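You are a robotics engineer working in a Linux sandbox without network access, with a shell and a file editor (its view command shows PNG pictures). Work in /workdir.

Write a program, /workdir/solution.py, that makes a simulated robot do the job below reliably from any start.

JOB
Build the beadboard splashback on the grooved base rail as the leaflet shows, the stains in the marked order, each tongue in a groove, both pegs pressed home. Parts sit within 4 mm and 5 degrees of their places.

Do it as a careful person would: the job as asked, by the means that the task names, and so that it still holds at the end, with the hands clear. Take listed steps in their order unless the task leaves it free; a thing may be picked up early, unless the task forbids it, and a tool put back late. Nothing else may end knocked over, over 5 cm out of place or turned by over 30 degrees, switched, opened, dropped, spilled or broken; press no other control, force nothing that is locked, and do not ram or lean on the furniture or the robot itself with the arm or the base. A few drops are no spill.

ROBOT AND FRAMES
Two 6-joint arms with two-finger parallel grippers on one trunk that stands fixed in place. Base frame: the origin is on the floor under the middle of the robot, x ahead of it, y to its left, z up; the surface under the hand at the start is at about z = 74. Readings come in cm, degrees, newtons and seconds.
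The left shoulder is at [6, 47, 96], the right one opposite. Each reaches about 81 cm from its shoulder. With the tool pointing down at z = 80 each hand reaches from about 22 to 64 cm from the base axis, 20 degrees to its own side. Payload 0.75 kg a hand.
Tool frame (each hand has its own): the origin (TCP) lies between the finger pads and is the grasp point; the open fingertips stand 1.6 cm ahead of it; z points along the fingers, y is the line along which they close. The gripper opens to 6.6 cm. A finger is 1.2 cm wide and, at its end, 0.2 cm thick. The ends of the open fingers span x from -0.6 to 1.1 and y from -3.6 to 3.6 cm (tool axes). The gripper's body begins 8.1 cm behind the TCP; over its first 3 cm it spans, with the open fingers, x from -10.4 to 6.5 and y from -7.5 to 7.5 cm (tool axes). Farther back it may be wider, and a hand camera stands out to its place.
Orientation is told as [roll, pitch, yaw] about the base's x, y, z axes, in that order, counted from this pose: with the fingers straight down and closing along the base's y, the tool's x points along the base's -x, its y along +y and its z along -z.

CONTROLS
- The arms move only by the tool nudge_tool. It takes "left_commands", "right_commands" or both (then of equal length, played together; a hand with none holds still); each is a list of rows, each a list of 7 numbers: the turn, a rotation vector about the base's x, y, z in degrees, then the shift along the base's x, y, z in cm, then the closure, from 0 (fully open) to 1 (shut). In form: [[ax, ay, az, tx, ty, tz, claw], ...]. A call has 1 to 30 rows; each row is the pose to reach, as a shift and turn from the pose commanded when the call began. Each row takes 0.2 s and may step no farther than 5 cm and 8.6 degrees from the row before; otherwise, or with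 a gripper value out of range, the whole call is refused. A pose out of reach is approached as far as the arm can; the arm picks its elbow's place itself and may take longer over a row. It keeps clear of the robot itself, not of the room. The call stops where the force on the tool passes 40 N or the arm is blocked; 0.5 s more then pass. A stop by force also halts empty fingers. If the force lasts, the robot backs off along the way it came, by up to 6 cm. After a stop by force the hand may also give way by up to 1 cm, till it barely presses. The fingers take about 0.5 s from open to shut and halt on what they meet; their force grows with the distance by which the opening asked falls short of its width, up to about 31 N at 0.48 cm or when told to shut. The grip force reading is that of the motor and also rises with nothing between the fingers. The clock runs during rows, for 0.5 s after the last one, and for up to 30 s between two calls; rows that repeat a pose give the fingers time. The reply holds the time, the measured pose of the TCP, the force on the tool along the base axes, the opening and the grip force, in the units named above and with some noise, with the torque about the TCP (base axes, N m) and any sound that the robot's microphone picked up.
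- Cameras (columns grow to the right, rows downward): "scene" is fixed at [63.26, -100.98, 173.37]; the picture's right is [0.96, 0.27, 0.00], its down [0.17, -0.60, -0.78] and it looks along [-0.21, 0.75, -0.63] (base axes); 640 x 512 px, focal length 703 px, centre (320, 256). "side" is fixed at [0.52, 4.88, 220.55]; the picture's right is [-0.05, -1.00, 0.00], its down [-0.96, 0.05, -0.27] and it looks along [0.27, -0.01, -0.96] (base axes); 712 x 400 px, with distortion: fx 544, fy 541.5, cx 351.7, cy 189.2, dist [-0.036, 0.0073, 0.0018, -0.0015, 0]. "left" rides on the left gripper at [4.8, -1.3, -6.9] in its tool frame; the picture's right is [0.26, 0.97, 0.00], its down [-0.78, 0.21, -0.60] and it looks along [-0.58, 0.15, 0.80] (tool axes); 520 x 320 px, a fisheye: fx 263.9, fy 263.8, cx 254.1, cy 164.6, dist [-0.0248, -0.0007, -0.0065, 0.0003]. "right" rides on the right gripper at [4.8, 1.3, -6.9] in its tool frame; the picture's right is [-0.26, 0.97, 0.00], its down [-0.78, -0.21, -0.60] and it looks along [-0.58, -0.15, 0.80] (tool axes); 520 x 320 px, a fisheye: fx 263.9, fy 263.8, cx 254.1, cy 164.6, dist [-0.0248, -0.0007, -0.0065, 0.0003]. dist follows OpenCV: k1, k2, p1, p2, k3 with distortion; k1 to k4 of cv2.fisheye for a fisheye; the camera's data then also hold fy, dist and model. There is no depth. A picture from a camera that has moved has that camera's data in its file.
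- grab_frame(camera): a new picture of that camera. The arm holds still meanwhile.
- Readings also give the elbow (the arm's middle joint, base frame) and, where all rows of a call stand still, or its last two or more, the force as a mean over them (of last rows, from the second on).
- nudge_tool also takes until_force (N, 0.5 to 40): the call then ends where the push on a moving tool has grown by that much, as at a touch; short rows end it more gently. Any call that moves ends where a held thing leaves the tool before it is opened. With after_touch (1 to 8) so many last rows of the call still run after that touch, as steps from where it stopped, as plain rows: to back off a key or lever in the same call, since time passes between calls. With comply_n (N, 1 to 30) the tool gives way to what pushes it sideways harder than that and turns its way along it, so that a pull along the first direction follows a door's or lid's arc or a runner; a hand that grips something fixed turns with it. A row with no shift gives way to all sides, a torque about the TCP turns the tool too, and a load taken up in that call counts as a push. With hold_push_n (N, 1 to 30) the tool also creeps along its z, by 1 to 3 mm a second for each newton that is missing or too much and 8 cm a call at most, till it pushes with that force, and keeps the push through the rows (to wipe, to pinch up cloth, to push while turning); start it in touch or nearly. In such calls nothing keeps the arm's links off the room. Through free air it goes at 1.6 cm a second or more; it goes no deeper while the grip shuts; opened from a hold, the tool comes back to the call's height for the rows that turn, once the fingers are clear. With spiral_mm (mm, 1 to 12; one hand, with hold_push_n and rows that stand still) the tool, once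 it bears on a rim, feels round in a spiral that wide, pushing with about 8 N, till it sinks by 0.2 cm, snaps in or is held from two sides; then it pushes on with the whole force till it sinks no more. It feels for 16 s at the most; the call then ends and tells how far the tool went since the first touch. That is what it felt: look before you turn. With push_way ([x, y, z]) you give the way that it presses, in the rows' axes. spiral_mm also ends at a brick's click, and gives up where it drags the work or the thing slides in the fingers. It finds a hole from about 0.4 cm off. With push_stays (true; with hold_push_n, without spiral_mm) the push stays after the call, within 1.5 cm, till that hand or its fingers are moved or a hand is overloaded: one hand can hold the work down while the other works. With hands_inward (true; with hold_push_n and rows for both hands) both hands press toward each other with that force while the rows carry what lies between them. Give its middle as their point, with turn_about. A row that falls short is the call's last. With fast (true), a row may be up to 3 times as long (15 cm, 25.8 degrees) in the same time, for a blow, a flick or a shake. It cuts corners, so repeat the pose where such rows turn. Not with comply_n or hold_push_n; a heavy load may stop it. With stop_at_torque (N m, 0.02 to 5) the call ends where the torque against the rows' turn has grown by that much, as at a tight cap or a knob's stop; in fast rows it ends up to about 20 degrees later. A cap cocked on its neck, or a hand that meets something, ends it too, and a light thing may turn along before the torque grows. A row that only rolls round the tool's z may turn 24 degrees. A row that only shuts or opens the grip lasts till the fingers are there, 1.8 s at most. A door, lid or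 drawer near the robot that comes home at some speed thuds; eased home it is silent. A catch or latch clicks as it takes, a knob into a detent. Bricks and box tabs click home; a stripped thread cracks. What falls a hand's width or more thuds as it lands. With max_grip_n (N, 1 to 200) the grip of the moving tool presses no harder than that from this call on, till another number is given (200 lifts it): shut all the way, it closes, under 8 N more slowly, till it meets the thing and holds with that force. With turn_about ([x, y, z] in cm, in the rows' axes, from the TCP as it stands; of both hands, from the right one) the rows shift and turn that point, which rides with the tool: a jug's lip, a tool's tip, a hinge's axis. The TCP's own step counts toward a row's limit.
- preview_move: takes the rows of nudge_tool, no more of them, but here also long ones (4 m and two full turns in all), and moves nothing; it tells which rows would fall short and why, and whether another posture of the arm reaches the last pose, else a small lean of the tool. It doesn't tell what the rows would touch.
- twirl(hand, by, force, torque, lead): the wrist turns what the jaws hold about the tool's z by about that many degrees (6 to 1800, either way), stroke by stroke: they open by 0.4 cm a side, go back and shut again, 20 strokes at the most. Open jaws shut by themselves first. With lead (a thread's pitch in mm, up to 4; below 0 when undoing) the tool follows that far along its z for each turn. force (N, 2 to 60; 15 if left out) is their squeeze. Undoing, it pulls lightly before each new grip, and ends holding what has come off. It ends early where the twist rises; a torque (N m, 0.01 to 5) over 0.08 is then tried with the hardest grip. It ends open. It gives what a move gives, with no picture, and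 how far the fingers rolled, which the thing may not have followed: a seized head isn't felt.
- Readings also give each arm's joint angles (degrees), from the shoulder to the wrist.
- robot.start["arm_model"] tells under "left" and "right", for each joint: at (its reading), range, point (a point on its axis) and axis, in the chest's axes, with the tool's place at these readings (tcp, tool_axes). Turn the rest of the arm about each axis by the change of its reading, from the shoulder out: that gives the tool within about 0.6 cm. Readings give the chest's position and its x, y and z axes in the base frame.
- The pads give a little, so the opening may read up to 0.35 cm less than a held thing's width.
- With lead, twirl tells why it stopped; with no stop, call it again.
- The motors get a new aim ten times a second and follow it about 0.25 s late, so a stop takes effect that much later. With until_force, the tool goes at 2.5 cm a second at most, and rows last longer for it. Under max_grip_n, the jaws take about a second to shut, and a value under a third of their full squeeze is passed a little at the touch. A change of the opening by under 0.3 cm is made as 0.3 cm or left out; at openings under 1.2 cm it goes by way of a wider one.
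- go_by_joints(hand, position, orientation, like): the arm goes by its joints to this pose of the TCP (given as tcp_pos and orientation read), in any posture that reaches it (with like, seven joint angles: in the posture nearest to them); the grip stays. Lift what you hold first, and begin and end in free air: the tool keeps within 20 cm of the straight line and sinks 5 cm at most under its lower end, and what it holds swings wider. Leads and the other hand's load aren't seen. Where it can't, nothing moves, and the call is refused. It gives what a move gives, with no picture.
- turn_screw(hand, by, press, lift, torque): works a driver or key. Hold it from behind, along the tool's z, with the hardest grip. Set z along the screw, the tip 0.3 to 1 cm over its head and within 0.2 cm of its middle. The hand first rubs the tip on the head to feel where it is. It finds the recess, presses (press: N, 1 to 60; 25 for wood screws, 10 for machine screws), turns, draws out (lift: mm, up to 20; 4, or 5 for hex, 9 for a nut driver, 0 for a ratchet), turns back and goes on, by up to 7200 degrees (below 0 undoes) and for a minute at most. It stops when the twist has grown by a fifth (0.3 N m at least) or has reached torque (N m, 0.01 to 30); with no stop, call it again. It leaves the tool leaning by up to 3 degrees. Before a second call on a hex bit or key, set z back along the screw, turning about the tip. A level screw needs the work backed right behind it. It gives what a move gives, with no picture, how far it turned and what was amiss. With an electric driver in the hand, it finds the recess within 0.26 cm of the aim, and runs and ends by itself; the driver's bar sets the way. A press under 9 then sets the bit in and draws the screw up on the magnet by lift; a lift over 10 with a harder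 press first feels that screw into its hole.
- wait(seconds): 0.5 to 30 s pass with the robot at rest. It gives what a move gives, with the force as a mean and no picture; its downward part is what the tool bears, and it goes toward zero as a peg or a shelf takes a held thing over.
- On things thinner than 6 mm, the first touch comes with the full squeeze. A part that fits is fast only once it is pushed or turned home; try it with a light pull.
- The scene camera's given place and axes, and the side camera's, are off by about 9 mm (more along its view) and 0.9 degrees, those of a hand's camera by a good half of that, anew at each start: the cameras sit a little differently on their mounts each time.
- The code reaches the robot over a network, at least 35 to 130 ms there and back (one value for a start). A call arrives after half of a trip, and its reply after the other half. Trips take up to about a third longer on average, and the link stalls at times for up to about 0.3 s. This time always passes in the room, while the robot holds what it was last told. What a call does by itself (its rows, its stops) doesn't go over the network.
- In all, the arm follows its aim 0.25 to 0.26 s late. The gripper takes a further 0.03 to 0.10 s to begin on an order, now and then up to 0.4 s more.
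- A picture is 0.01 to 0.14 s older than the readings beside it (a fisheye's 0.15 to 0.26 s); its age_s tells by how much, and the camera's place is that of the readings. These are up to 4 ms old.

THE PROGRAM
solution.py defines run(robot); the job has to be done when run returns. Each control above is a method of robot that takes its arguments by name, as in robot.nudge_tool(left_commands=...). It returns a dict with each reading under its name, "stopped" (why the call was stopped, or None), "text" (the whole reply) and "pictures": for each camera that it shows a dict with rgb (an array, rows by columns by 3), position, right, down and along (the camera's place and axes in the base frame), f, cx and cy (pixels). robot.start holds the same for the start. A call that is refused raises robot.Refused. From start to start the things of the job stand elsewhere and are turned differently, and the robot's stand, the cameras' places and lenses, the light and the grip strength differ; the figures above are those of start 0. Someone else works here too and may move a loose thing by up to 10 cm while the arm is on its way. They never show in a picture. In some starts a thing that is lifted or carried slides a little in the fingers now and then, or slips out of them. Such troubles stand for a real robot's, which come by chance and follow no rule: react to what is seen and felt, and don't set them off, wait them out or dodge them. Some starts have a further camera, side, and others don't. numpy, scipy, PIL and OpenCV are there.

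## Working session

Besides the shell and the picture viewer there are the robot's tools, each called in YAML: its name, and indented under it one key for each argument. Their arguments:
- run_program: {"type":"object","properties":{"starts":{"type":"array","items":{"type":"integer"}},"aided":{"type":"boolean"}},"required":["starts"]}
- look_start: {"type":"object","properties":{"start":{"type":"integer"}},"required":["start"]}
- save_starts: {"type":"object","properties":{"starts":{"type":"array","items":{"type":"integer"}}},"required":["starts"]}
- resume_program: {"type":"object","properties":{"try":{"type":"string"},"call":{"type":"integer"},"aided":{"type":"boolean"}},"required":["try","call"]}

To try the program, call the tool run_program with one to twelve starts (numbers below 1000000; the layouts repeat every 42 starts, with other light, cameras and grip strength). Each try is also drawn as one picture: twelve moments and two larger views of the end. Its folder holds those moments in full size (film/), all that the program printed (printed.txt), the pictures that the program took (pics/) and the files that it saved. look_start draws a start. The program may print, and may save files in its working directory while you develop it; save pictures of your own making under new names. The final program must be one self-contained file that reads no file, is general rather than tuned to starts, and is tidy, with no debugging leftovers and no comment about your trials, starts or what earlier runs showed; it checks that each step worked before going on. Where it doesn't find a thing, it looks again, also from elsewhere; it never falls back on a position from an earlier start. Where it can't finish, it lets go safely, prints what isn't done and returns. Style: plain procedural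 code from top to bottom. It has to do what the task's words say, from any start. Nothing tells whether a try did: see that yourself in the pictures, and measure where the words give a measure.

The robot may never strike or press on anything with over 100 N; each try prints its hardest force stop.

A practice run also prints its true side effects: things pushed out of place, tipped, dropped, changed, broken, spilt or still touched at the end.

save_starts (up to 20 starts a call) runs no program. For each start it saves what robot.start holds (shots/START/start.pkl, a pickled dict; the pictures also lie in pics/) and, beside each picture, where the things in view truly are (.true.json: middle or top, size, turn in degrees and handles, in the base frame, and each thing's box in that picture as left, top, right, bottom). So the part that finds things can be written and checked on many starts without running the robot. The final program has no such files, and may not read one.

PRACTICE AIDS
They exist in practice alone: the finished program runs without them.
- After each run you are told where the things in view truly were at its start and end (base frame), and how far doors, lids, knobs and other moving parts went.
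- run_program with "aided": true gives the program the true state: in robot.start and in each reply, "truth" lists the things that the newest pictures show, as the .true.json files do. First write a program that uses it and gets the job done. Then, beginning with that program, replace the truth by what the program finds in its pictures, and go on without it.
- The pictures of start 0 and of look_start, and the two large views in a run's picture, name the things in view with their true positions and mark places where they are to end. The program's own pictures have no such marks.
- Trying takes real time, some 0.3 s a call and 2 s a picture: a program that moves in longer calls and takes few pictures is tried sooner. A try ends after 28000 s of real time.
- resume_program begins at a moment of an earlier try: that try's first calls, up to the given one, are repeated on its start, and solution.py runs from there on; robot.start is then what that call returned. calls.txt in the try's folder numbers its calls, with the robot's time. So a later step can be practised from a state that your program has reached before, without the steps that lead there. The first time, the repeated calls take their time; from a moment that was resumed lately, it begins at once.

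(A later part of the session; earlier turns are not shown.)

```bash
cd /workdir; cat src/p1_geometry.py src/p2_arms.py src/p3_things.py
```

```text
"""Builds the beadboard splashback with two arms. Lengths are in cm, angles in radians."""
import time
from types import SimpleNamespace as Record

import cv2
import numpy as np
from numpy.linalg import inv, norm
from scipy.optimize import linear_sum_assignment
from scipy.spatial.transform import Rotation

DEG = np.pi / 180
TABLE = 74.0
UP = np.array([0.0, 0.0, 1.0])

state = Record()


class GiveUp(Exception):
    """Raised with the reason why the job cannot be finished."""


# ---------------------------------------------------------------- poses

def pose(turn=None, at=(0, 0, 0)):
    T = np.eye(4)
    T[:3, 3] = at
    if turn is not None:
        T[:3, :3] = turn
    return T


def shift(x=0.0, y=0.0, z=0.0):
    return pose(at=(x, y, z))


def spin(axis, angle):
    """Turn about a coordinate axis; takes an array of angles too."""
    angle = np.asarray(angle, float)
    T = np.broadcast_to(np.eye(4), angle.shape + (4, 4)).copy()
    i, j = (axis + 1) % 3, (axis + 2) % 3
    T[..., i, i] = T[..., j, j] = np.cos(angle)
    T[..., j, i] = np.sin(angle)
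    T[..., i, j] = -T[..., j, i]
    return T


def twist(v):
    """Pose from a shift and a rotation vector."""
    return pose(Rotation.from_rotvec(v[3:]).as_matrix(), v[:3])


def untwist(T):
    return np.r_[T[:3, 3], Rotation.from_matrix(T[:3, :3]).as_rotvec()]


def gap(A, B):
    """Shift and rotation vector from pose B to pose A, in the base's axes."""
    return np.r_[A[:3, 3] - B[:3, 3], Rotation.from_matrix(A[:3, :3] @ B[:3, :3].T).as_rotvec()]


def nudged(T, v):
    """Pose T shifted and turned about its own origin, in the base's axes."""
    return pose(Rotation.from_rotvec(v[3:]).as_matrix() @ T[:3, :3], T[:3, 3] + v[:3])


def apply(T, points):
    return np.asarray(points, float) @ np.swapaxes(T[..., :3, :3], -1, -2) + (
        T[:3, 3] if T.ndim == 2 else T[..., None, :3, 3])


def unit(v):
    return v / (norm(v, axis=-1, keepdims=True) + 1e-12)


def grid(*axes):
    return np.stack(np.meshgrid(*axes, indexing="ij"), -1).reshape(-1, len(axes)).astype(float)


def between(A, B, step=1.0, turn=4 * DEG):
    """Poses on the straight line from A to B, both included."""
    v = gap(B, A)
    n = int(max(1, np.ceil(norm(v[:3]) / step), np.ceil(norm(v[3:]) / turn)))
    return np.array([nudged(A, v * k / n) for k in range(n + 1)])


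# ---------------------------------------------------------------- arms

REAL_JOINTS = [0, 1, 3, 4, 5, 6]
JOINT_LOW = np.array([-120, -70, 24, -160, 14, -168]) * DEG
JOINT_HIGH = np.array([120, 68, 165, 160, 118, 168]) * DEG
SAG = np.array([0, -0.15, -0.17, -0.55, -0.45, 0])
FRICTION = np.array([0.25, 0.2, 0.45, 0.12, 0.12, 0.28])
OPENING = 6.6


def make_arm(start, name):
    model = start["arm_model"][name]
    points = np.array(model["point"]) + start["chest position"]
    side = 1 if name == "left" else -1
    upper = points[3] - points[1]
    arm = Record(name=name, side=side, shoulder=points[1], signs=np.array([-side, 1, 1, -side, 1, -side]),
                 upper=norm(upper), fore=norm(points[5] - points[3]),
                 crank=np.arctan2(norm(upper[:2]), upper[2]) - model["at"][1] * DEG,
                 hand=norm(np.add(model["tcp"], start["chest position"]) - points[5]),
                 opening=OPENING, held=None, grip=None, slack=np.zeros(6))
    take_reading(arm, start)
    arm.aim, arm.command = arm.joints, arm.joints + lag(arm, arm.joints, arm.slack)
    return arm


def take_reading(arm, reply):
    turn = Rotation.from_euler("xyz", reply[arm.name + "_orientation"], degrees=True).as_matrix()
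    rough = np.array(reply[arm.name + "_joint angles"])[REAL_JOINTS] * DEG * arm.signs
    tool = pose(turn @ np.diag([-1.0, 1.0, -1.0]), reply[arm.name + "_tcp_pos"])
    J = jacobian(arm, rough)
    weights = np.r_[1, 1, 1, 20, 20, 20][:, None] ** 2
    arm.joints = rough + np.linalg.solve(J.T @ (weights * J) + 20 * np.eye(6),
                                         J.T @ (weights[:, 0] * gap(tool, links(arm, rough)[-1])))
    arm.width = reply[arm.name + "_width"]
    arm.wrench = np.r_[reply[arm.name + "_contact_force"], np.multiply(reply[arm.name + "_moment"], 100)]


def links(arm, u):
    """Frames at the six joints and the tool, for joint angles u (an array of them too)."""
    waist = shift(*arm.shoulder) @ spin(2, u[..., 0])
    upper = waist @ spin(1, u[..., 1])
    fore = upper @ shift(arm.upper * np.sin(arm.crank), 0, arm.upper * np.cos(arm.crank)) @ spin(1, u[..., 2])
    roll = fore @ shift(z=arm.fore) @ spin(2, u[..., 3])
    wrist = roll @ spin(1, u[..., 4])
    flange = wrist @ spin(2, u[..., 5])
    return waist, upper, fore, roll, wrist, flange, flange @ shift(z=arm.hand)


def jacobian(arm, u):
    frames = links(arm, u)
    axes = np.stack([F[..., :3, k] for F, k in zip(frames, (2, 1, 1, 2, 1, 2))], -2)
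    origins = np.stack([F[..., :3, 3] for F in frames[:6]], -2)
    return np.swapaxes(np.concatenate([np.cross(axes, frames[6][..., None, :3, 3] - origins), axes], -1), -1, -2)


def joints_for(arm, T):
    """Joint angles that put the tool at T (an array of poses too); NaN where there are none."""
    w = T[..., :3, 3] - arm.hand * T[..., :3, 2] - arm.shoulder
    cosine = ((w ** 2).sum(-1) - arm.upper ** 2 - arm.fore ** 2) / (2 * arm.upper * arm.fore)
    bend = np.arccos(np.where(abs(cosine) < 1, cosine, np.nan))
    waist = np.arctan2(w[..., 1], w[..., 0])
    lift = (np.arctan2(norm(w[..., :2], axis=-1), w[..., 2]) - arm.crank
            - np.arctan2(arm.fore * np.sin(bend), arm.upper + arm.fore * np.cos(bend)))
    elbow = bend + arm.crank
    W = np.swapaxes(spin(2, waist) @ spin(1, lift + elbow), -1, -2) @ T
    return np.stack([waist, lift, elbow, np.arctan2(W[..., 1, 2], W[..., 0, 2]),
                     np.arccos(np.clip(W[..., 2, 2], -1, 1)), np.arctan2(W[..., 2, 1], -W[..., 2, 0])], -1)


def strain(u):
    """Near zero in the middle of the joints' ranges, growing toward their ends, infinite beyond them."""
    spare = np.nan_to_num(np.minimum(u - JOINT_LOW, JOINT_HIGH - u), nan=-1)
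    return np.where(spare.min(-1) > 0, np.exp(-abs(spare) / (10 * DEG)).sum(-1), np.inf)


def gravity_torque(arm, u, load=0.0):
    """Torque of the arm's weight about each joint, in N m."""
    frames = links(arm, u)
    masses = ((1, (2, 0, 20), 0.8), (2, (0, 0, 17), 0.73), (4, (0, 0, 4), 0.12),
              (5, (-1.5, 0, 10), 0.65), (6, (0, 0, 0), load))
    torque = np.zeros(u.shape)
    for link, centre, mass in masses:
        at = frames[link][..., :3, :3] @ np.array(centre, float) + frames[link][..., :3, 3]
        for j, k in list(enumerate((2, 1, 1, 2, 1, 2)))[:link + 1]:
            torque[..., j] -= 0.0981 * mass * np.cross(frames[j][..., :3, k], at - frames[j][..., :3, 3])[..., 2]
    return torque


def lag(arm, u, slack):
    """How far the command must lead the joints; slack (-1 to 1) tells which way each joint last moved."""
    torque = gravity_torque(arm, u)
    return (SAG * torque + slack * (FRICTION + [0, 0.075, 0, 0, 0, 0] * abs(torque))) * DEG


# ---------------------------------------------------------------- things
# The panel's frame: origin under the middle of the rail, x the way the panel grows (left to right),
# y away from the robot, z up. A part's own frame lies like the panel's when the part is in its place.

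RAIL_TOP = 4.3
SLOT_FLOOR = 2.6
CAP_TOP = 19.8
POST_X = 23.9
PITCH = 4.4
BOARD_COUNT = 10
RACK_SLOTS = [(x + 2.4 * (i % 2), -19.7 + 5.6 * i) for x in (-36.5, 34.5) for i in range(5)]


def rectangle(x0, x1, y0, y1):
    return [(x0, y0), (x1, y0), (x1, y1), (x0, y1)]


def circle(radius):
    return [(radius * np.cos(a), radius * np.sin(a)) for a in np.arange(16) * np.pi / 8]


def make_shape(prisms, boxes, spacing=0.35):
    """Samples along the edges of upright prisms (point, direction, two face normals), and solid boxes."""
    samples = []
    for profile, low, high in prisms:
        corners = np.c_[np.array(profile, float), np.zeros(len(profile))]
        sides = np.roll(corners, -1, 0) - corners
        normals = unit(np.cross(sides, UP))
        for k, corner in enumerate(corners):
            edges = [(corner + low * UP, sides[k], normals[k], -UP), (corner + high * UP, sides[k], normals[k], UP)]
            if np.cross(sides[k - 1], sides[k])[2] > 0:
                edges.append((corner + low * UP, (high - low) * UP, normals[k - 1], normals[k]))
            for start, run, first, second in edges:
                n = max(1, round(norm(run) / spacing))
                samples += [(start + run * (i + 0.5) / n, run / n, first, second) for i in range(n)]
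    boxes = np.array(boxes, float).reshape(-1, 3, 2).transpose(0, 2, 1)
    skin = [grid(*[np.linspace(a, b, 2 + int((b - a) / 1.1)) for a, b in box.T]) for box in boxes]
    return Record(samples=np.array(samples), boxes=boxes, skin=np.concatenate(skin))


def block_shape(boxes, spacing=0.35):
    return make_shape([(rectangle(*b[:4]), b[4], b[5]) for b in boxes], boxes, spacing)


POST_BOXES = [(-1.8, 1.8, -1.3, 1.3, -5.35, 7.85), (-1.22, 1.22, -0.55, 0.55, -8.85, -5.35),
              (-1.2, 1.2, -0.6, 0.6, 7.85, 8.85)]
BOARD_HALF = [(-1.9, -0.24), (-2.4, -0.24), (-2.4, -0.6), (1.5, -0.6), (1.95, -0.38), (1.95, -0.2), (2.4, -0.19)]
SHAPES = {
    "fixture": block_shape([(-26.5, 26.5, -2.2, 2.2, 0, RAIL_TOP), (-39.9, -30.7, -21.7, 4.7, 0, 3),
                            (31.1, 40.3, -21.7, 4.7, 0, 3), (-4.2, 4.2, -22.4, -19.6, 0, 2.8)], 0.6),
    "board": make_shape([(BOARD_HALF + [(x, -y) for x, y in BOARD_HALF[::-1]], -8, 8)],
                        [(-2.4, 1.6, -0.6, 0.6, -8, 8), (1.6, 2.4, -0.19, 0.19, -8, 8)]),
    "tongued post": block_shape(POST_BOXES + [(1.8, 2.2, -0.19, 0.19, -5.35, 7.85)]),
    "grooved post": block_shape(POST_BOXES),
    "cap": block_shape([(-26.5, 26.5, -1.8, 1.8, -1.1, 1.1)], 0.5),
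    "leaflet": block_shape([(-21, 21, 0, 0.4, 0, 30.4)], 0.8),
    "panel": block_shape([(-26.5, 26.5, -1.8, 1.8, 0, CAP_TOP)], 5),
    "peg": make_shape([(circle(0.8), 0.7, 1.9), (circle(0.35), -1.8, 0.7)],
                      [(-0.56, 0.56, -0.56, 0.56, 0.7, 1.9), (-0.25, 0.25, -0.25, 0.25, -1.9, 0.7)], 0.2),
}


def add_thing(kind, T, where):
    """Enters a thing in the picture of the world; where is "fixed", "rack", "table", "hand", "panel" or "lost"."""
    thing = Record(kind=kind, shape=SHAPES[kind], T=T, where=where, stain=None)
    state.things.append(thing)
    return thing


def obstacles(*but):
    return [thing for thing in state.things if thing.where != "lost" and not any(thing is exempt for exempt in but)]


def lost_things():
    return [thing for thing in state.things if thing.where == "lost"]


def things_of(kind):
    return [thing for thing in state.things if thing.kind == kind]


def in_panel(x, y=0.0, z=0.0):
    return state.fixture.T @ shift(x, y, z)


def board_x(index):
    return 1.8 - POST_X + 2.4 + PITCH * index
```

resume_program:
  try: "runs/021_start0"
  call: 484
  aided: true

```text
start 0: the program ran to its end; ended at 1387 s after 77 calls; force stops 1, the hardest at 40 N; side effects: none; picture: runs/022_start0/film.png
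truly, at the start (base frame, cm): bare pine board middle [46.6, 33.1, 82.5], turned -90.0 degrees; honey pine board middle [29.8, -35.5, 82.5], turned -90.0 degrees; bare pine board middle [52.2, -35.5, 82.5], turned -90.0 degrees; honey pine board middle [29.8, 35.5, 82.5], turned -90.0 degrees; walnut pine board middle [41.0, 35.5, 82.5], turned -90.0 degrees; walnut pine board middle [46.6, -37.9, 82.5], turned -90.0 degrees; honey pine board middle [35.4, -37.9, 82.5], turned -90.0 degrees; bare pine board middle [35.4, 33.1, 82.5], turned -90.0 degrees; honey pine board middle [52.2, 35.5, 82.5], turned -90.0 degrees; bare pine board middle [41.0, -35.5, 82.5], turned -90.0 degrees; tongued post middle [29.9, 18.7, 75.3], turned 170.0 degrees; grooved post middle [29.2, -17.0, 75.3], turned -4.0 degrees; cap rail middle [37.5, -1.0, 75.1], turned -90.0 degrees; locking peg middle [45.2, 6.7, 74.8], turned -68.0 degrees; locking peg middle [43.6, -13.2, 74.8], turned 171.0 degrees; leaflet middle [74.0, -3.1, 87.3], turned -110.0 degrees
truly, at the end (base frame, cm): bare pine board middle [49.5, 9.9, 84.6], turned -90.0 degrees; honey pine board middle [49.5, 5.5, 84.6], turned -90.0 degrees; bare pine board middle [49.5, -20.9, 84.6], turned -90.0 degrees; honey pine board middle [49.5, 14.3, 84.6], turned -90.0 degrees; walnut pine board middle [49.5, 1.1, 84.6], turned -90.0 degrees; walnut pine board middle [49.5, -3.3, 84.6], turned -90.0 degrees; honey pine board middle [49.5, -7.7, 84.6], turned -90.0 degrees; bare pine board middle [49.5, 18.7, 84.6], turned -90.0 degrees; honey pine board middle [49.5, -16.5, 84.6], turned -90.0 degrees; bare pine board middle [49.5, -12.1, 84.6], turned -90.0 degrees; tongued post middle [49.5, 22.7, 83.8], turned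 -90.0 degrees; grooved post middle [49.5, -24.9, 83.8], turned -90.0 degrees; cap rail middle [49.5, -1.0, 92.7], turned -90.0 degrees; locking peg middle [49.5, 22.9, 93.1], turned 131.0 degrees; locking peg middle [49.5, -24.9, 93.1], turned -118.0 degrees; leaflet middle [74.0, -3.1, 87.3], turned -110.0 degrees
[]
```

```bash
cd /workdir; cat src/p4_vision.py src/p5_calib.py
```

```text
# ---------------------------------------------------------------- pictures

def project(lens, points):
    """Pixels of points given in the camera's frame."""
    x, y, z = points[..., 0], points[..., 1], points[..., 2]
    k = lens.get("dist")
    if lens.get("model") == "fisheye":
        radius = np.hypot(x, y) + 1e-9
        angle = np.minimum(np.arctan2(radius, z), 1.5)
        scale = angle * np.polyval([*k[3::-1], 1], angle ** 2) / radius
        x, y = x * scale, y * scale
    else:
        x, y = x / np.maximum(z, 1), y / np.maximum(z, 1)
        if k is not None:
            r2 = np.minimum(x * x + y * y, 2)
            scale = np.polyval([k[4], k[1], k[0], 1], r2)
            x, y = (x * scale + 2 * k[2] * x * y + k[3] * (r2 + 2 * x * x),
                    y * scale + 2 * k[3] * x * y + k[2] * (r2 + 2 * y * y))
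    return np.stack([lens["f"] * x + lens["cx"], lens.get("fy", lens["f"]) * y + lens["cy"]], -1)


def pixels(shot, points):
    return project(shot.lens, (points - shot.T[:3, 3]) @ shot.T[:3, :3])


def sample(image, uv):
    """Bilinear values of a picture at pixels uv; zero outside it."""
    flat = uv.reshape(-1, 2).astype(np.float32)
    padded = np.pad(flat, ((0, 512 - len(flat) % 512), (0, 0))).reshape(-1, 512, 2)
    values = cv2.remap(image, padded, None, cv2.INTER_LINEAR).reshape((-1,) + image.shape[2:])
    return values[:len(flat)].reshape(uv.shape[:-1] + image.shape[2:])


def grey_gains(rgb):
    """Channel gains that make the picture's commonest tint, that of the table, neutral."""
    small = cv2.resize(rgb.astype(np.float32), None, fx=0.25, fy=0.25, interpolation=cv2.INTER_AREA).reshape(-1, 3)
    small = small[(small.min(1) > 35) & (small.max(1) < 170)]
    tints = np.log(small[:, [0, 2]] / small[:, [1]])
    centre = np.zeros(2)
    for width in (0.12, 0.08, 0.05, 0.04, 0.03, 0.03):
        weights = np.exp(-((tints - centre) ** 2).sum(1) / (2 * width ** 2)) + 1e-9
        centre = weights @ tints / weights.sum()
    return np.exp([-centre[0], 0, -centre[1]]).astype(np.float32)


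def make_shot(picture, gains):
    """A picture with its camera's pose, colour features, and how much each pixel looks like wood or unlike the table."""
    turn = Rotation.from_matrix(np.array([picture["right"], picture["down"], picture["along"]]).T).as_matrix()
    rgb = picture["rgb"].astype(np.float32) * gains
    soft = cv2.GaussianBlur(rgb, (0, 0), 1.0)
    warmth = (soft[..., 0] - soft[..., 2]) / (soft.sum(2) + 40)
    mix = np.array([[1 / 3, 1 / 3, 1 / 3], [1.5, 0, -1.5], [-0.5, 1, -0.5]], np.float32)
    usable = np.zeros(warmth.shape, np.uint8)
    usable[3:-3, 3:-3] = 1
    if picture.get("model") == "fisheye":
        rows, columns = np.indices(warmth.shape)
        usable[np.hypot(columns - picture["cx"], rows - picture["cy"]) > 0.96 * picture["f"]] = 0
    shot = Record(lens={k: v for k, v in picture.items() if k != "rgb"}, T=pose(turn, picture["position"]),
                  rgb=soft, features=cv2.GaussianBlur(rgb, (0, 0), 0.6) @ mix.T,
                  wood=np.clip((warmth - 0.02) / 0.05, 0, 1), usable=usable, for_edges=usable.copy())
    spots = grid(np.arange(32, 66, 1.5), np.arange(-45, 45, 1.5), [TABLE])
    uv = pixels(shot, spots[in_view(shot, spots)])
    greys = sample(soft.mean(2), uv)[sample(shot.wood, uv) < 0.2]
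    shot.level = level = np.median(greys) if len(greys) > 40 else 110.0
    bright = (soft.mean(2) - min(1.4 * level, 0.55 * level + 115)) / min(0.3 * level, 0.3 * (255 - level))
    shot.solid = np.maximum(shot.wood, np.clip(bright, 0, 1)).astype(np.float32)
    return shot


def solids(things):
    """All boxes of these things: inverse poses, centres, half sizes."""
    boxes = [(inv(t.T), box.mean(0), (box[1] - box[0]) / 2) for t in things for box in t.shape.boxes]
    return [np.array(column) for column in zip(*boxes)]


def first_hit(origin, rays, things):
    """How far along each ray (in lengths of the ray) the first of the things is met; infinite if none."""
    if not things:
        return np.full(len(rays), np.inf)
    inverses, centres, halves = solids(things)
    start = (inverses[:, :3, :3] @ origin + inverses[:, :3, 3] - centres)[..., None]
    way = inverses[:, :3, :3] @ rays.T + 1e-9
    middle, half = -start / way, halves[..., None] / abs(way)
    near, far = (middle - half).max(1), (middle + half).min(1)
    return np.where((near < far) & (near > 0), near, np.inf).min(0)


def hide(shot, mask):
    """Marks pixels that may show the robot as unusable; for edges, only those that are as dark and grey as it is."""
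    shot.usable[mask] = 0
    dull = (mask & (shot.wood < 0.5) & (shot.rgb.mean(2) < 0.9 * shot.level)).astype(np.uint8)
    shot.for_edges[cv2.dilate(cv2.erode(dull, np.ones((3, 3), np.uint8)), np.ones((7, 7), np.uint8)) > 0] = 0


def in_view(shot, points, for_edges=False):
    usable = sample(shot.for_edges if for_edges else shot.usable, pixels(shot, points))
    return (usable > 0) & ((points - shot.T[:3, 3]) @ shot.T[:3, 2] > 1)


def outline(shot, thing):
    """The visible points of a thing's outline: place, pixel, outward normal, whether the table is behind, weight."""
    eye = shot.T[:3, 3]
    S = thing.shape.samples @ thing.T[:3, :3].T
    S[:, 0] += thing.T[:3, 3]
    facing = np.einsum("nij,nj->ni", S[:, 2:], eye - S[:, 0]) > 0
    S = S[facing[:, 0] != facing[:, 1]]
    S = S[in_view(shot, S[:, 0], for_edges=True)]
    points, runs = S[:, 0], S[:, 1]
    outward = unit(np.cross(runs, points - eye))
    outward *= np.sign((outward * (S[:, 2] + S[:, 3])).sum(1))[:, None]
    uv = pixels(shot, points)
    along = (pixels(shot, points + 0.1 * runs) - uv) * 10
    normals = unit(along[:, ::-1] * [1, -1])
    normals *= np.sign(((pixels(shot, points + 0.05 * outward) - uv) * normals).sum(1))[:, None]
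    distance = norm(points - eye, axis=1)
    others = obstacles(thing) + [thing]
    clear = first_hit(eye, points + 0.07 * unit(S[:, 2] + S[:, 3]) - eye, others) > 1 - 0.02 / distance
    clear &= norm(along, axis=1) * distance / shot.lens["f"] > 0.15 * norm(runs, axis=1)
    beside = points + outward * (2.5 * distance / shot.lens["f"])[:, None] - eye
    clear &= np.isinf(first_hit(eye, beside, [thing])) | (thing.kind == "fixture")
    ground = apply(inv(state.fixture.T), eye + beside * ((TABLE - eye[2]) / np.minimum(beside[:, 2], -1e-6))[:, None])
    plain = np.isinf(first_hit(eye, beside, others)) & (abs(ground[:, 0]) < 48) & (abs(ground[:, 1] + 2) < 24)
    weights = np.minimum(norm(along, axis=1) / 4, 1)
    return points[clear], uv[clear], normals[clear], plain[clear], weights[clear]


def edge_profiles(shot, uv, normals, plain, offsets):
    """Along each normal: the picture's gradient, and how much it looks like a thing's outline (0 to 1)."""
    line = uv[:, None] + offsets[None, :, None] * normals[:, None]
    across, along = normals[:, None], normals[:, None, ::-1] * [1, -1]
    change = sum(sample(shot.features, line - across / 2 + k * along) -
                 sample(shot.features, line + across / 2 + k * along) for k in (-0.8, 0.8)) / 2
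    gradient = norm(change, axis=2)
    solid, wood = (np.clip(1.6 * (sample(image, line - 2.5 * across) - sample(image, line + 2.5 * across)), 0, 1)
                   for image in (shot.solid, shot.wood))
    likeness = gradient ** 2 / (gradient ** 2 + 50) * np.where(plain[:, None], solid, 0.3 + 0.5 * wood)
    return gradient, likeness * sample(shot.for_edges, line)


def edge_rows(shot, points, uv, normals, centre):
    """How far each outline point moves along its normal, in pixels, for a small shift and turn about centre."""
    slope = np.stack([((pixels(shot, points + 0.01 * e) - uv) * normals).sum(1) / 0.01 for e in np.eye(3)], 1)
    return np.c_[slope, np.cross(points - centre, slope)]


def best_guess(rows, likeness, weights, offsets, mean, covariance):
    """The shift and turn, drawn about mean, that lays the outline best on the edges."""
    random = np.random.default_rng(len(rows))
    step = offsets[1] - offsets[0]
    centre, spread, stiffness = mean, covariance, inv(covariance)
    for _ in range(7):
        blur = max(1.0, 0.25 * np.sqrt(np.mean(((rows @ spread) * rows).sum(1))))
        table = cv2.GaussianBlur(likeness.astype(np.float32), (0, 0), blur / step, sigmaY=0.01,
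                                 borderType=cv2.BORDER_CONSTANT) * (weights * blur)[:, None]
        guesses = centre + random.normal(size=(700, 6)) @ np.linalg.cholesky(spread).T
        columns = np.clip(np.rint((guesses @ rows.T - offsets[0]) / step), 0, len(offsets) - 1).astype(int)
        scores = table[np.arange(len(rows)), columns].sum(1)
        scores -= 0.004 * weights.sum() * (((guesses - mean) @ stiffness) * (guesses - mean)).sum(1)
        best = guesses[np.argsort(-scores)[:35]]
        centre, spread = best.mean(0), 0.9 * np.cov(best.T) + 0.1 * spread
    return centre


def fit_outline(shots, thing, mover, covariance):
    """Moves mover (the thing, or the shot's camera) until the thing's outline lies on the pictures' edges.

    Returns the share of the outline that found an edge, its length, and the normal equations of the edges.
    """
    sign = 1 if mover is thing else -1
    expected, stiffness = mover.T.copy(), inv(covariance)
    result = Record(share=0.0, length=0.0, H=np.zeros((6, 6)), g=np.zeros(6))
    for stage, reach in enumerate((None, None, 4.0, 2.5, 2.0)):
        seen = [(shot, *outline(shot, thing)) for shot in shots]
        seen = [entry for entry in seen if len(entry[1])]
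        if sum(len(entry[1]) for entry in seen) < 8:
            return result
        rows = sign * np.concatenate([edge_rows(s, P, uv, n, mover.T[:3, 3]) for s, P, uv, n, _, _ in seen])
        weights = np.concatenate([entry[5] for entry in seen])
        if reach is None:
            spread = covariance * (1.0, 0.15)[stage]
            doubt = np.sqrt(np.mean(((rows @ spread) * rows).sum(1)))
            if doubt < 1.2:
                continue
            offsets = np.linspace(-1, 1, 81) * min(3.5 * doubt + 3, 70)
        else:
            offsets = np.arange(-reach - 0.5, reach + 0.6, 0.5)
        profiles = [edge_profiles(s, uv, n, plain, offsets) for s, _, uv, n, plain, _ in seen]
        gradient, likeness = (np.concatenate(column) for column in zip(*profiles))
        if reach is None:
            mover.T = nudged(mover.T, best_guess(rows, likeness, weights, offsets, np.zeros(6), spread))
            continue
        peaks = (gradient[:, 1:-1] >= gradient[:, :-2]) & (gradient[:, 1:-1] > gradient[:, 2:])
        merit = peaks * likeness[:, 1:-1] * np.sqrt(gradient[:, 1:-1]) * np.exp(-(offsets[1:-1] / reach) ** 2)
        index, column = np.arange(len(rows)), merit.argmax(1) + 1
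        before, peak, after = (gradient[index, column + k] for k in (-1, 0, 1))
        found = offsets[column] + np.clip(0.25 * (before - after) / np.minimum(before - 2 * peak + after, -1e-6), -1, 1)
        trust = likeness[index, column] * (merit.max(1) > 0)
        move, away = np.zeros(6), gap(mover.T, expected)
        for _ in range(5):
            misses = rows @ move - found
            pull = weights * trust / (1 + (misses / (0.3 * reach)) ** 2) ** 2 / 0.7 ** 2
            result.H = rows.T @ (rows * pull[:, None])
            move -= np.linalg.solve(result.H + stiffness, rows.T @ (pull * misses) + stiffness @ (away + move))
        mover.T = nudged(mover.T, move)
        misses = rows @ move - found
        result.g = rows.T @ (pull * misses)
        result.length = weights.sum()
        result.share = weights[(abs(misses) < 1) & (trust > 0.12)].sum() / result.length
    return result


def spread_of(T, shifts, turns):
    """Covariance in the base's axes from standard deviations (cm, degrees) along the axes of T."""
    axes = np.kron(np.eye(2), T[:3, :3])
    return axes @ np.diag(np.r_[shifts, np.multiply(turns, DEG)] ** 2) @ axes.T


# ---------------------------------------------------------------- where the hands truly are
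# Each arm has a list of corrections, fitted to its camera's pictures of the rail and the racks:
# base (6), camera mount (6), and for each joint an offset, a give under gravity and two waves.

CORRECTION_DOUBT = np.r_[1.6, 1.6, 0.4, np.array([0.3, 0.3, 1.2]) * DEG, 0.35, 0.35, 0.6, np.full(3, 0.25 * DEG),
                         np.array([1, 1.5, 1.5, 2, 2, 2]) * DEG, np.array([0.01, 0.15, 0.15, 1, 1, 0.01]) * DEG,
                         np.full(12, 0.4 * DEG)]
PICTURE_NOISE = np.diag(np.r_[np.full(3, 0.04), np.full(3, 0.09 * DEG)] ** 2)


def joint_errors(arm, u, corrections):
    offset, give, sine, cosine = corrections[12:].reshape(4, 6)
    return offset + give * gravity_torque(arm, u) + sine * np.sin(u) + cosine * np.cos(u)


def base_error(arm, corrections):
    return shift(*arm.shoulder) @ twist(corrections[:6]) @ shift(*-arm.shoulder)


def true_links(arm, u, corrections=None):
    corrections = arm.corrections if corrections is None else corrections
    base = base_error(arm, corrections)
    return [base @ frame for frame in links(arm, u + joint_errors(arm, u, corrections))]


def tool_pose(arm):
    return true_links(arm, arm.joints)[-1]


def camera_mount(arm, corrections=None):
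    return arm.mount @ twist((arm.corrections if corrections is None else corrections)[6:12])


def solve(arm, T):
    """Joint readings at which the tool is truly at T."""
    goal = joints_for(arm, inv(base_error(arm, arm.corrections)) @ T)
    return goal - joint_errors(arm, goal - joint_errors(arm, goal, arm.corrections), arm.corrections)


def camera_slopes(arm, u):
    """Camera poses for an array of joint readings, and their change with each correction."""
    def cameras(corrections):
        return true_links(arm, u, corrections)[-1] @ camera_mount(arm, corrections)

    now = cameras(arm.corrections)
    moved = np.stack([cameras(arm.corrections + 1e-5 * e) for e in np.eye(len(arm.corrections))], 1)
    turn = moved[..., :3, :3] @ np.swapaxes(now[:, None, :3, :3], -1, -2)
    slopes = np.concatenate([moved[..., :3, 3] - now[:, None, :3, 3], turn[..., [2, 0, 1], [1, 2, 0]]], -1)
    return now, np.swapaxes(slopes, 1, 2) / 1e-5


def calibrate(arm):
    """Fits the arm's corrections to all its sightings so far."""
    for _ in range(3 if len(arm.sightings) < 6 else 1):
        H = np.diag(CORRECTION_DOUBT ** -2.0)
        g = H @ arm.corrections
        H[6:12, 6:12] += arm.finger_fit.H
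        g[6:12] += arm.finger_fit.H @ (arm.corrections[6:12] - arm.finger_fit.mount)
        poses, slopes = camera_slopes(arm, np.array([s.joints for s in arm.sightings]))
        for sighting, T, J in zip(arm.sightings, poses, slopes):
            miss = gap(T, sighting.T)
            weight = 1 if sighting is arm.sightings[-1] else 1 / (1 + miss @ sighting.H @ miss / 60)
            H += weight * J.T @ sighting.H @ J
            g += weight * J.T @ (sighting.H @ miss + sighting.g)
        arm.covariance = inv(H)
        arm.corrections = arm.corrections - arm.covariance @ g


def register(arm, shot):
    """Finds the camera's true pose from the rail and the racks, and learns from it."""
    poses, slopes = camera_slopes(arm, shot.joints[None])
    shot.T = poses[0]
    fit = fit_outline([shot], state.fixture, shot, slopes[0] @ arm.covariance @ slopes[0].T + 2 * PICTURE_NOISE)
    arm.sightings = [sighting for sighting in arm.sightings if sighting.joints is not shot.joints]
    if fit.share < 0.45 or fit.length < 25:
        shot.T = poses[0]
        return
    soften = inv(np.eye(6) + fit.H @ PICTURE_NOISE)
    arm.sightings.append(Record(joints=shot.joints, T=shot.T, H=soften @ fit.H, g=soften @ fit.g))
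    calibrate(arm)


FINGER_LINES = [((0.87, 0.24, 1.6), (1.7, 1.96, -2.5), np.linspace(0.06, 0.85, 24)),
                ((0.6, 0, 1.6), (-0.11, 0, 1.6), np.linspace(0.25, 0.75, 5)),
                ((-0.11, 0, 1.6), (-1.58, 0.41, -2.5), np.linspace(0.06, 0.95, 24))]


def fit_fingers(arm, shots):
    """Finds how the camera sits on the hand from the dark, open fingers in its pictures."""
    grey = np.mean([shot.features[..., 0] for shot in shots], 0)
    light = np.mean([np.log(shot.features[..., 0] + 25) for shot in shots], 0)
    view = Record(lens=shots[0].lens, T=arm.mount)
    lines = np.array([(np.add(a, f * np.subtract(b, a)), np.subtract(b, a), (0.2, 0.65, -0.45))
                      for a, b, fractions in FINGER_LINES for f in fractions])
    lines[:, [0, 2], 1] += OPENING / 2
    points, runs, middles = np.concatenate([lines, lines * [1, -1, 1]]).transpose(1, 0, 2)

    def seen():
        uv = pixels(view, points)
        normals = unit((pixels(view, points + 0.01 * runs) - uv)[:, ::-1] * [1, -1])
        return uv, normals * np.sign(((uv - pixels(view, middles)) * normals).sum(1))[:, None]

    steps = np.arange(-1.3, 1.31, 0.1)
    guesses = grid(steps, steps, np.arange(-2, 2.1, 0.2))
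    uv, normals = project(view.lens, apply(inv(view.T), points) - guesses[:, None]), seen()[1]
    soft = cv2.GaussianBlur(light, (0, 0), 1.2)
    inside, outside = sample(soft, uv - 2.5 * normals), sample(soft, uv + 2.5 * normals)
    scores = (np.clip(outside - inside, -0.3, 0.3) * (inside > 1) * (outside > 1)).sum(1)
    mount = np.r_[guesses[np.argmax(scores - 0.3 * (guesses ** 2).sum(1))], 0, 0, 0]
    stiffness = np.diag(CORRECTION_DOUBT[6:12] ** -2.0)
    for reach in (6, 4, 3, 2, 2, 2):
        view.T = arm.mount @ twist(mount)
        uv, normals = seen()
        offsets = np.arange(-reach - 1, reach + 1.1, 0.5)
        line = uv[:, None] + offsets[None, :, None] * normals[:, None]
        rise, slope = (sample(im, line[:, 2:]) - sample(im, line[:, :-2]) for im in (light, grey))
        index, column = np.arange(len(uv)), rise[:, 1:-1].argmax(1) + 1
        before, peak, after = (slope[index, column + k] for k in (-1, 0, 1))
        found = offsets[column + 1] + np.clip(0.25 * (before - after) / np.minimum(before - 2 * peak + after, -1e-6), -1, 1)
        rows = -edge_rows(view, points, uv, normals, view.T[:3, 3]) @ np.kron(np.eye(2), view.T[:3, :3])
        pull = np.clip(rise[index, column] / 0.1, 0, 1) ** 2 * (uv[:, 1] < len(grey) - 8)
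        pull = pull / (1 + (found / (0.4 * reach)) ** 2) ** 2
        H = rows.T @ (rows * pull[:, None])
        mount = mount + np.linalg.solve(H + stiffness, rows.T @ (pull * found) - stiffness @ mount)
    H = inv(np.eye(6) + H @ np.diag(np.r_[np.full(3, 0.04), np.full(3, 0.3 * DEG)] ** 2)) @ H
    return Record(mount=mount, H=H, share=np.mean(abs(found) < 1))


def begin_calibration(arm, picture):
    arm.gains = grey_gains(picture["rgb"])
    arm.mount = inv(links(arm, arm.joints)[-1]) @ make_shot(picture, arm.gains).T
    arm.corrections = np.zeros(len(CORRECTION_DOUBT))
    arm.covariance = np.diag(CORRECTION_DOUBT ** 2)
    arm.finger_fit = Record(mount=np.zeros(6), H=np.zeros((6, 6)))
    arm.sightings = []


FINGER_SECTIONS = ((1.7, (-0.3, 0.95), (0, 0.3)), (-2.5, (-1.65, 1.8), (0, 2.05)),
                   (-3.6, (-2.3, 2.3), (-0.2, 3.6)), (-5.5, (-3.6, 2.8), (-0.2, 4.2)), (-8, (-6, 2), (-0.2, 5)))


def mask_fingers(arm, shot):
    """Marks the pixels that the hand's own fingers cover as unusable."""
    into_camera = inv(camera_mount(arm))
    covered = np.zeros_like(shot.usable)
    for side in (-1, 1):
        rings = [grid(xs, side * (arm.width / 2 + np.array(ys)), [z]) for z, xs, ys in FINGER_SECTIONS]
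        for a, b in zip(rings, rings[1:]):
            corners = np.concatenate([a + (b - a) * f for f in (0, 0.33, 0.67, 1)])
            uv = project(shot.lens, apply(into_camera, corners)).round().astype(np.int32)
            cv2.fillConvexPoly(covered, cv2.convexHull(uv), 1)
    hide(shot, cv2.dilate(covered, np.ones((7, 7), np.uint8)) > 0)
```

```bash
cd /workdir; cat src/p6_motion.py src/p7_look.py
```

```text
# ---------------------------------------------------------------- room to move

FINGER_TAPER = np.array([(-7.5, -3, 3, 2.8), (-5.5, -2.7, 2.7, 2.6), (-2.5, -1.6, 1.7, 2.0), (1.6, -0.25, 0.9, 0.25)])
AMPLE = 3.0
TABLE_HALF_WIDTH = 60.0
ROBOT_STAND = Record(boxes=np.array([[(-20, -58, 70), (18.2, 58, 83.2)]]))


def hand_balls(arm, opening):
    """Balls (x, y, z, radius) in the tool's frame that cover the hand."""
    balls = [(4.8, -1.3 * arm.side, -6.9, 2.2), (0, 0, -12, 4.4), (0, 0, -16, 4.4), (0, 0, -20, 4.4)]
    for z in (1.6, 0.7, -0.3, -1.4, -2.5, -4, -5.5, -7):
        low, high, thick = (np.interp(z, FINGER_TAPER[:, 0], FINGER_TAPER[:, k]) for k in (1, 2, 3))
        balls += [(x, side * (opening / 2 + y), z, 0) for x in np.linspace(low, high, 2 if z > -2 else 3)
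                  for y in (0, thick) for side in (-1, 1)]
    return np.r_[balls, grid([-1.6, 1.6], np.linspace(-6.2, 6.2, 6), [-9.2], [2]),
                 grid([-8.8, -6.8, -4.6], [-0.9, 0.9], [-11.4, -9.1], [2.1])]


def hand_shape(arm, opening):
    half, camera = opening / 2, -1.3 * arm.side
    return Record(boxes=np.array([(-1.4, 1.5, -half - 1.4, half + 1.4, -1, 1.6),
                                  (-2.7, 2.7, -half - 2.6, half + 2.6, -7.5, -1), (-3, 3, -7.5, 7.5, -11, -7.5),
                                  (-3.6, 3.6, -3.6, 3.6, -23, -8), (-10.4, -3, -2.3, 2.3, -13, -7.5),
                                  (3, 6.5, camera - 1.6, camera + 1.6, -9, -5.3)]).reshape(-1, 3, 2).transpose(0, 2, 1))


def body_of(arm):
    """The hand, forearm and upper arm as things."""
    frames = true_links(arm, arm.joints)
    limb = Record(boxes=np.array([[(-4, -4, -3), (4.5, 4, 33)]]))
    return [Record(T=frames[6], shape=hand_shape(arm, arm.width)), Record(T=frames[2], shape=limb),
            Record(T=frames[1] @ spin(1, arm.crank), shape=limb)]


def other(arm):
    return state.arms[arm is state.arms[0]]


def room(points, radii, things):
    """For each set of balls (sets by balls by 3), their least distance from the things, up to AMPLE."""
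    least = np.full(len(points), AMPLE)
    for thing in things:
        boxes = thing.shape.boxes
        low, high = boxes[:, 0].min(0), boxes[:, 1].max(0)
        extent = abs(thing.T[:3, :3]) @ (high - low) / 2 + AMPLE
        sets, balls = np.nonzero((abs(points - apply(thing.T, (low + high) / 2)) < extent + radii[:, None]).all(2))
        local = apply(inv(thing.T), points[sets, balls])[:, None]
        beyond = np.maximum(boxes[:, 0] - local, local - boxes[:, 1])
        distance = norm(np.maximum(beyond, 0), axis=2) + np.minimum(beyond.max(2), 0)
        np.minimum.at(least, sets, distance.min(1) - radii[balls])
    return least


def clearance(arm, path, opening, things, carried=()):
    """The least distance of the arm, and of points that it carries, from the things and the table, pose by pose."""
    frames = true_links(arm, path)
    hand, fore = hand_balls(arm, opening), grid([0], [0], np.arange(2, 29, 4), [4.2])
    hand = np.r_[hand, np.c_[np.reshape(carried, (-1, 3)), np.zeros(len(carried))]]
    points = np.concatenate([apply(frames[6], hand[:, :3]), apply(frames[2], fore[:, :3])], 1)
    radii = np.r_[hand[:, 3], fore[:, 3]]
    sideways = abs((points[:, :len(hand)] - state.fixture.T[:3, 3]) @ state.fixture.T[:3, 0]) + hand[:, 3]
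    stand = Record(T=base_error(arm, arm.corrections), shape=ROBOT_STAND)
    return np.minimum.reduce([room(points, radii, [*things, stand]), (points[..., 2] - radii).min(1) - TABLE + 0.2,
                              TABLE_HALF_WIDTH - sideways.max(1)])


def free_way(arm, path, opening=0.0):
    """Clearance along a path for the arm as it is now (or opened wider), with what it holds, from everything else."""
    carried = apply(arm.grip, arm.held.shape.skin) if arm.held else ()
    return clearance(arm, path, max(arm.width, opening), obstacles(arm.held) + body_of(other(arm)), carried)


def joint_line(corners):
    """Joint readings along straight lines through the corners, at most some 2 cm apart at the hand."""
    counts = np.ceil(abs(np.diff(corners, axis=0)) @ [60, 55, 45, 25, 30, 12] / 2).astype(int)
    return np.concatenate([np.linspace(a, b, count, endpoint=False)
                           for a, b, count in zip(corners, corners[1:], counts)] + [corners[-1:], corners[-1:]])


def ways_out(arm, u):
    """The joint readings u, and those from which the tool is drawn back or up by a few cm with the most room."""
    tool = true_links(arm, u)[-1]
    moves = grid((-7, 0, 7), (-7, 0, 7), (0, 5, 10)) - 3 * tool[:3, 2]
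    outs = solve(arm, np.array([shift(*move) @ tool for move in moves]))
    outs = outs[np.isfinite(strain(outs)) & (abs(outs - u).max(1) < 45 * DEG)]
    least = sum(free_way(arm, u + share * (outs - u)) for share in (0.25, 0.5, 1)) if len(outs) else []
    return np.r_[[u], outs[np.argsort(least)[:-4:-1]]]


def find_route(arm, goal):
    """A short path of joint readings to goal that keeps clear of everything, or None."""
    random = np.random.default_rng(1)
    start = arm.joints
    ends = free_way(arm, np.array([start, goal]))
    if ends[1] < min(ends[0], 0) - 0.5:
        return None
    exits, entries = ways_out(arm, start), ways_out(arm, goal)
    routes = [np.array([start, a, b, goal]) for a in exits for b in entries]
    for size in np.geomspace(0.15, 1.2, 400):
        a, b = random.choice(exits), random.choice(entries)
        vias = a + np.sort(random.uniform(-0.1, 1.1, (2, 1)), 0) * (b - a)
        vias += size * (random.normal(size=(2, 6)) * [0.3, 0.25, 0.3, 0.4, 0.4, 0.4] + [0, -0.4, 0.1, 0, 0, 0])
        routes.append(np.r_[[start, a], np.clip(vias, JOINT_LOW + 0.05, JOINT_HIGH - 0.05), [b, goal]])
    tight = None
    for corners in sorted(routes, key=lambda c: norm(np.diff(c, axis=0) * [3, 3, 2, 1, 1, 1], axis=1).sum()):
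        path = joint_line(corners)
        steps = np.arange(len(path))
        ample, least = (np.minimum(most, np.minimum(ends[0] + growth * steps, ends[1] + growth * steps[::-1]) - 0.3)
                        for most, growth in ((2.2, 0.2), (1.0, 0.05)))
        need = least if tight is None else ample
        if (free_way(arm, path[::5]) >= need[::5]).all():
            free = free_way(arm, path)
            if (free >= ample).all():
                return path
            if tight is None and (free >= least).all():
                tight = path
    return tight


# ---------------------------------------------------------------- moving

class Setback(Exception):
    """Raised when a step has not gone as planned and has to be begun anew."""


def take_in(reply):
    """Notes a reply's readings, and moves what is held along with the hands."""
    for arm in state.arms:
        take_reading(arm, reply)
        if arm.held:
            arm.held.T = tool_pose(arm) @ arm.grip


def send(arms, paths, touching=False, **options):
    """One call that takes the arms through joint readings, a row each."""
    commands, ends = {}, []
    for arm, path in zip(arms, paths):
        if not np.isfinite(path).all():
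            raise Setback("a pose is out of reach")
        origin, slack, rows = links(arm, arm.command)[-1], arm.slack, []
        for before, u in zip(np.r_[[arm.aim], path], path):
            slack = np.clip(slack + (u - before) / (0.1 * DEG), -1, 1)
            command = u + lag(arm, u, slack)
            move = gap(links(arm, command)[-1], origin)
            rows.append([*(move[3:] / DEG).tolist(), *move[:3].tolist(), 1 - arm.opening / OPENING])
        commands[arm.name + "_commands"] = rows
        ends.append((path[-1], command, slack))
    reply = state.robot.nudge_tool(**commands, **options)
    take_in(reply)
    fell_short = False
    for arm, end in zip(arms, ends):
        arm.aim, arm.command, arm.slack = end
        far_off = not touching and abs(arm.joints - arm.aim).max() > 3 * DEG
        if reply["stopped"] or options or far_off:
            arm.slack = np.zeros(6)
            arm.aim, arm.command = arm.joints, arm.joints + lag(arm, arm.joints, arm.slack)
        elif not touching:
            arm.command += 0.5 * (arm.joints - arm.aim)
        fell_short |= far_off
    for arm in arms:
        if arm.held and arm.opening == 0 and arm.width < 0.25:
            raise Setback(f"the {arm.held.kind} slipped out of the fingers")
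    if (reply["stopped"] or fell_short) and not touching:
        raise Setback("the arm did not get where it was sent")
    return reply


def glide(arms, paths, pace=3.5, touching=False):
    """Takes the arms along paths of joint readings, easing in and out, at most pace cm a row."""
    paths = [np.r_[[arm.aim], path] for arm, path in zip(arms, paths)]
    if not np.isfinite(paths).all():
        raise Setback("a pose is out of reach")
    steps = []
    for arm, path in zip(arms, paths):
        tools = links(arm, path)[-1]
        moves = np.array([gap(B, A) for A, B in zip(tools, tools[1:])])
        steps += [norm(moves[:, :3], axis=1) / pace, norm(moves[:, 3:], axis=1) / (1.9 * DEG * pace),
                  abs(np.diff(path, axis=0)).max(1) / (2.5 * DEG * pace)]
    progress = np.r_[0, np.cumsum(np.max(steps, 0) + 1e-6)]
    calls = int(np.ceil(progress[-1] / 22))
    for call in range(calls):
        share = np.linspace(0, 1, 2 + int(1.3 * progress[-1] / calls))[1:]
        marks = (call + 0.5 * share + 0.25 * (1 - np.cos(np.pi * share))) * progress[-1] / calls
        reply = send(arms, [np.stack([np.interp(marks, progress, u) for u in path.T], 1) for path in paths], touching)
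    return reply


def resting_joints(arm):
    return np.array([-18 * arm.side, -8, 85, 0, 85, 0]) * DEG


def travel(arm, goal):
    """Takes the arm through free air to these joint readings; if need be, empty hands go up and aside first."""
    if not np.isfinite(goal).all():
        raise Setback("a pose is out of reach")
    path = find_route(arm, goal)
    for mover in (other(arm), arm):
        if path is None and not (mover.held and mover is not arm):
            aside = find_route(mover, resting_joints(mover))
            if aside is not None:
                glide([mover], [aside[1:]])
                path = find_route(arm, goal)
    if path is None:
        raise Setback(f"the {arm.name} arm finds no free way")
    glide([arm], [path[1:]])


def rest(arm):
    """Takes the arm up and aside."""
    if abs(arm.joints - resting_joints(arm)).max() > 3 * DEG:
        travel(arm, resting_joints(arm))


def aimed_pose(arm):
    return true_links(arm, arm.aim)[-1]


def straight(arms, goals, pace=1.0, touching=False):
    """Moves the tools along straight lines to their goals."""
    count = max(len(between(aimed_pose(arm), goal)) for arm, goal in zip(arms, goals))
    lines = [np.array([nudged(aimed_pose(arm), f * gap(goal, aimed_pose(arm))) for f in np.linspace(0, 1, count)[1:]])
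             for arm, goal in zip(arms, goals)]
    return glide(arms, [solve(arm, line) for arm, line in zip(arms, lines)], pace, touching)


def set_fingers(arms, opening):
    if any(arm.opening != opening for arm in arms):
        for arm in arms:
            arm.opening = opening
        send(arms, [arm.aim[None] for arm in arms], touching=True)


# ---------------------------------------------------------------- looking

def cover(shot, things, margin):
    """Which pixels these things cover, grown by margin."""
    mask = np.zeros_like(shot.usable)
    for thing in things:
        for low, high in thing.shape.boxes + [[-margin], [margin]]:
            long = np.argmax(high - low)
            cuts = np.linspace(low[long], high[long], 2 + int((high - low)[long] / 5))
            for a, b in zip(cuts, cuts[1:]):
                low[long], high[long] = a, b
                points = apply(inv(shot.T) @ thing.T, grid(*np.linspace(low, high, 3).T))
                points = points[points[:, 2] > 0.3 * norm(points, axis=1)]
                if len(points) > 2:
                    cv2.fillConvexPoly(mask, cv2.convexHull(project(shot.lens, points).round().astype(np.int32)), 1)
    return mask > 0


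def hand_shot(arm, picture):
    shot = make_shot(picture, arm.gains)
    arm.joints = shot.joints = joints_for(arm, shot.T @ inv(arm.mount))
    shot.T = tool_pose(arm) @ camera_mount(arm)
    mask_fingers(arm, shot)
    hide(shot, cover(shot, body_of(other(arm)), 0.3))
    register(arm, shot)
    if arm.held:
        arm.held.T = tool_pose(arm) @ arm.grip
        shot.T = tool_pose(arm) @ camera_mount(arm)
    return shot


def is_gone(shot, thing):
    """Whether the picture shows bare table where the thing should lie."""
    box = thing.shape.boxes[0]
    points = apply(thing.T, box.mean(0) + 0.8 * np.linspace(-0.5, 0.5, 9)[:, None] * (box[1] - box[0]) * (np.ptp(box, axis=0) > 5))
    eye = shot.T[:3, 3]
    seen = in_view(shot, points) & (first_hit(eye, points - eye, obstacles(thing)) > 1) & (norm(points - eye, axis=1) < 40)
    solid = sample(cv2.dilate(shot.solid, np.ones((7, 7), np.uint8)), pixels(shot, points))
    return (solid[seen] < 0.2).sum() > 2


def take_shot(arm):
    """A picture from the hand's camera, with its true pose; things that it shows to have been moved count as lost."""
    time.sleep(0.3)
    shot = hand_shot(arm, state.robot.grab_frame(camera=arm.name)["pictures"][arm.name])
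    for thing in state.things:
        if thing.where == "table" and is_gone(shot, thing):
            thing.where = "lost"
    return shot


def frames_along(ways):
    """Poses whose z axes point along these ways."""
    ways = unit(np.asarray(ways, float))
    return spin(2, np.arctan2(ways[..., 1], ways[..., 0])) @ spin(1, np.arccos(ways[..., 2]))


def viewpoint(arm, target, toward, distance, subject=None):
    """Joint readings from which the camera sees target, as nearly as may be from the side that toward points to."""
    random = np.random.default_rng(2)
    ways = unit(unit(np.array(toward, float)) + random.normal(size=(90, 3)) * np.linspace(0, 0.8, 90)[:, None])
    ranges = distance * np.exp((0.5 + random.normal(size=90)) * np.linspace(0, 0.35, 90)).clip(0.8, None)
    rolls = spin(2, np.arange(16) * np.pi / 8) @ inv(frames_along([-0.34, 0.09 * arm.side, 0.94]))
    tools = frames_along(-ways)[:, None] @ rolls
    eyes = target + ranges[:, None] * ways
    tools[..., :3, 3] = eyes[:, None] - tools[..., :3, :3] @ camera_mount(arm)[:3, 3]
    u = solve(arm, tools)
    hidden = first_hit(target, eyes - target, obstacles(subject, state.fixture) + body_of(other(arm))) < 1
    costs = 3 * norm(ways - ways[0], axis=1) + 3 * abs(np.log(ranges / distance)) + 5 * hidden
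    costs = (costs[:, None] + strain(u) + 0.25 * np.nan_to_num(norm(u - arm.joints, axis=2))).ravel()
    u = u.reshape(-1, 6)[np.argsort(costs)[:min(300, np.isfinite(costs).sum())]]
    for group in np.array_split(u, 10):
        free = np.nonzero(free_way(arm, group, 0 if arm.held else OPENING) > 2.5)[0]
        if len(free):
            return group[free[0]]
    if distance > 45:
        raise Setback(f"the {arm.name} camera finds no place to look from")
    return viewpoint(arm, target, toward, 1.5 * distance, subject)


def nearer_arm(point):
    return state.arms[int(point[1] < 0)]


def look_at(arm, target, toward, distance=22.0, subject=None):
    """A picture of target, from the side that toward (in the panel's axes) points to."""
    travel(arm, viewpoint(arm, target, state.fixture.T[:3, :3] @ toward, distance, subject))
    if not arm.held and arm.opening < OPENING:
        set_fingers([arm], OPENING)
    return take_shot(arm)


def spread_about(T, shifts, turns, thing):
    """Covariance of a thing's pose when it shifts and turns by these deviations about the frame T."""
    lever = np.eye(6)
    lever[:3, 3:] = np.cross(np.eye(3), thing.T[:3, 3] - T[:3, 3]).T
    return lever @ spread_of(T, shifts, turns) @ lever.T


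def look_over_half(arm):
    """Pictures of the arm's half of the table, from above and from the front."""
    rest(other(arm))
    views = ((20, -10, (0, -0.2, 1)), (28, -14, (0.4, -0.4, 1)), (24, 4, (0.2, -0.1, 1)),
             (8, 6, (0.4, -0.2, 1)), (4, -12, (0.3, 0, 1)), (12, -2, (0.1, -1, 0.8)))
    return [look_at(arm, in_panel(-arm.side * x, y)[:3, 3], np.multiply(toward, (-arm.side, 1, 1)), 32) for x, y, toward in views]


def look_over_table():
    return [shot for arm in state.arms for shot in look_over_half(arm)]


def survey():
    """Takes each camera over its half of the table, and learns from that where the hands truly are."""
    firsts = [hand_shot(arm, state.robot.start["pictures"][arm.name]) for arm in state.arms]
    shots = []
    for arm, first in zip(state.arms, firsts):
        own = [first] + look_over_half(arm)
        if len(arm.sightings) < 3:
            raise GiveUp(f"the {arm.name} camera does not find the rail")
        arm.finger_fit = fit_fingers(arm, own)
        calibrate(arm)
        for shot in own:
            mask_fingers(arm, shot)
            register(arm, shot)
        shots += own
    return shots
```

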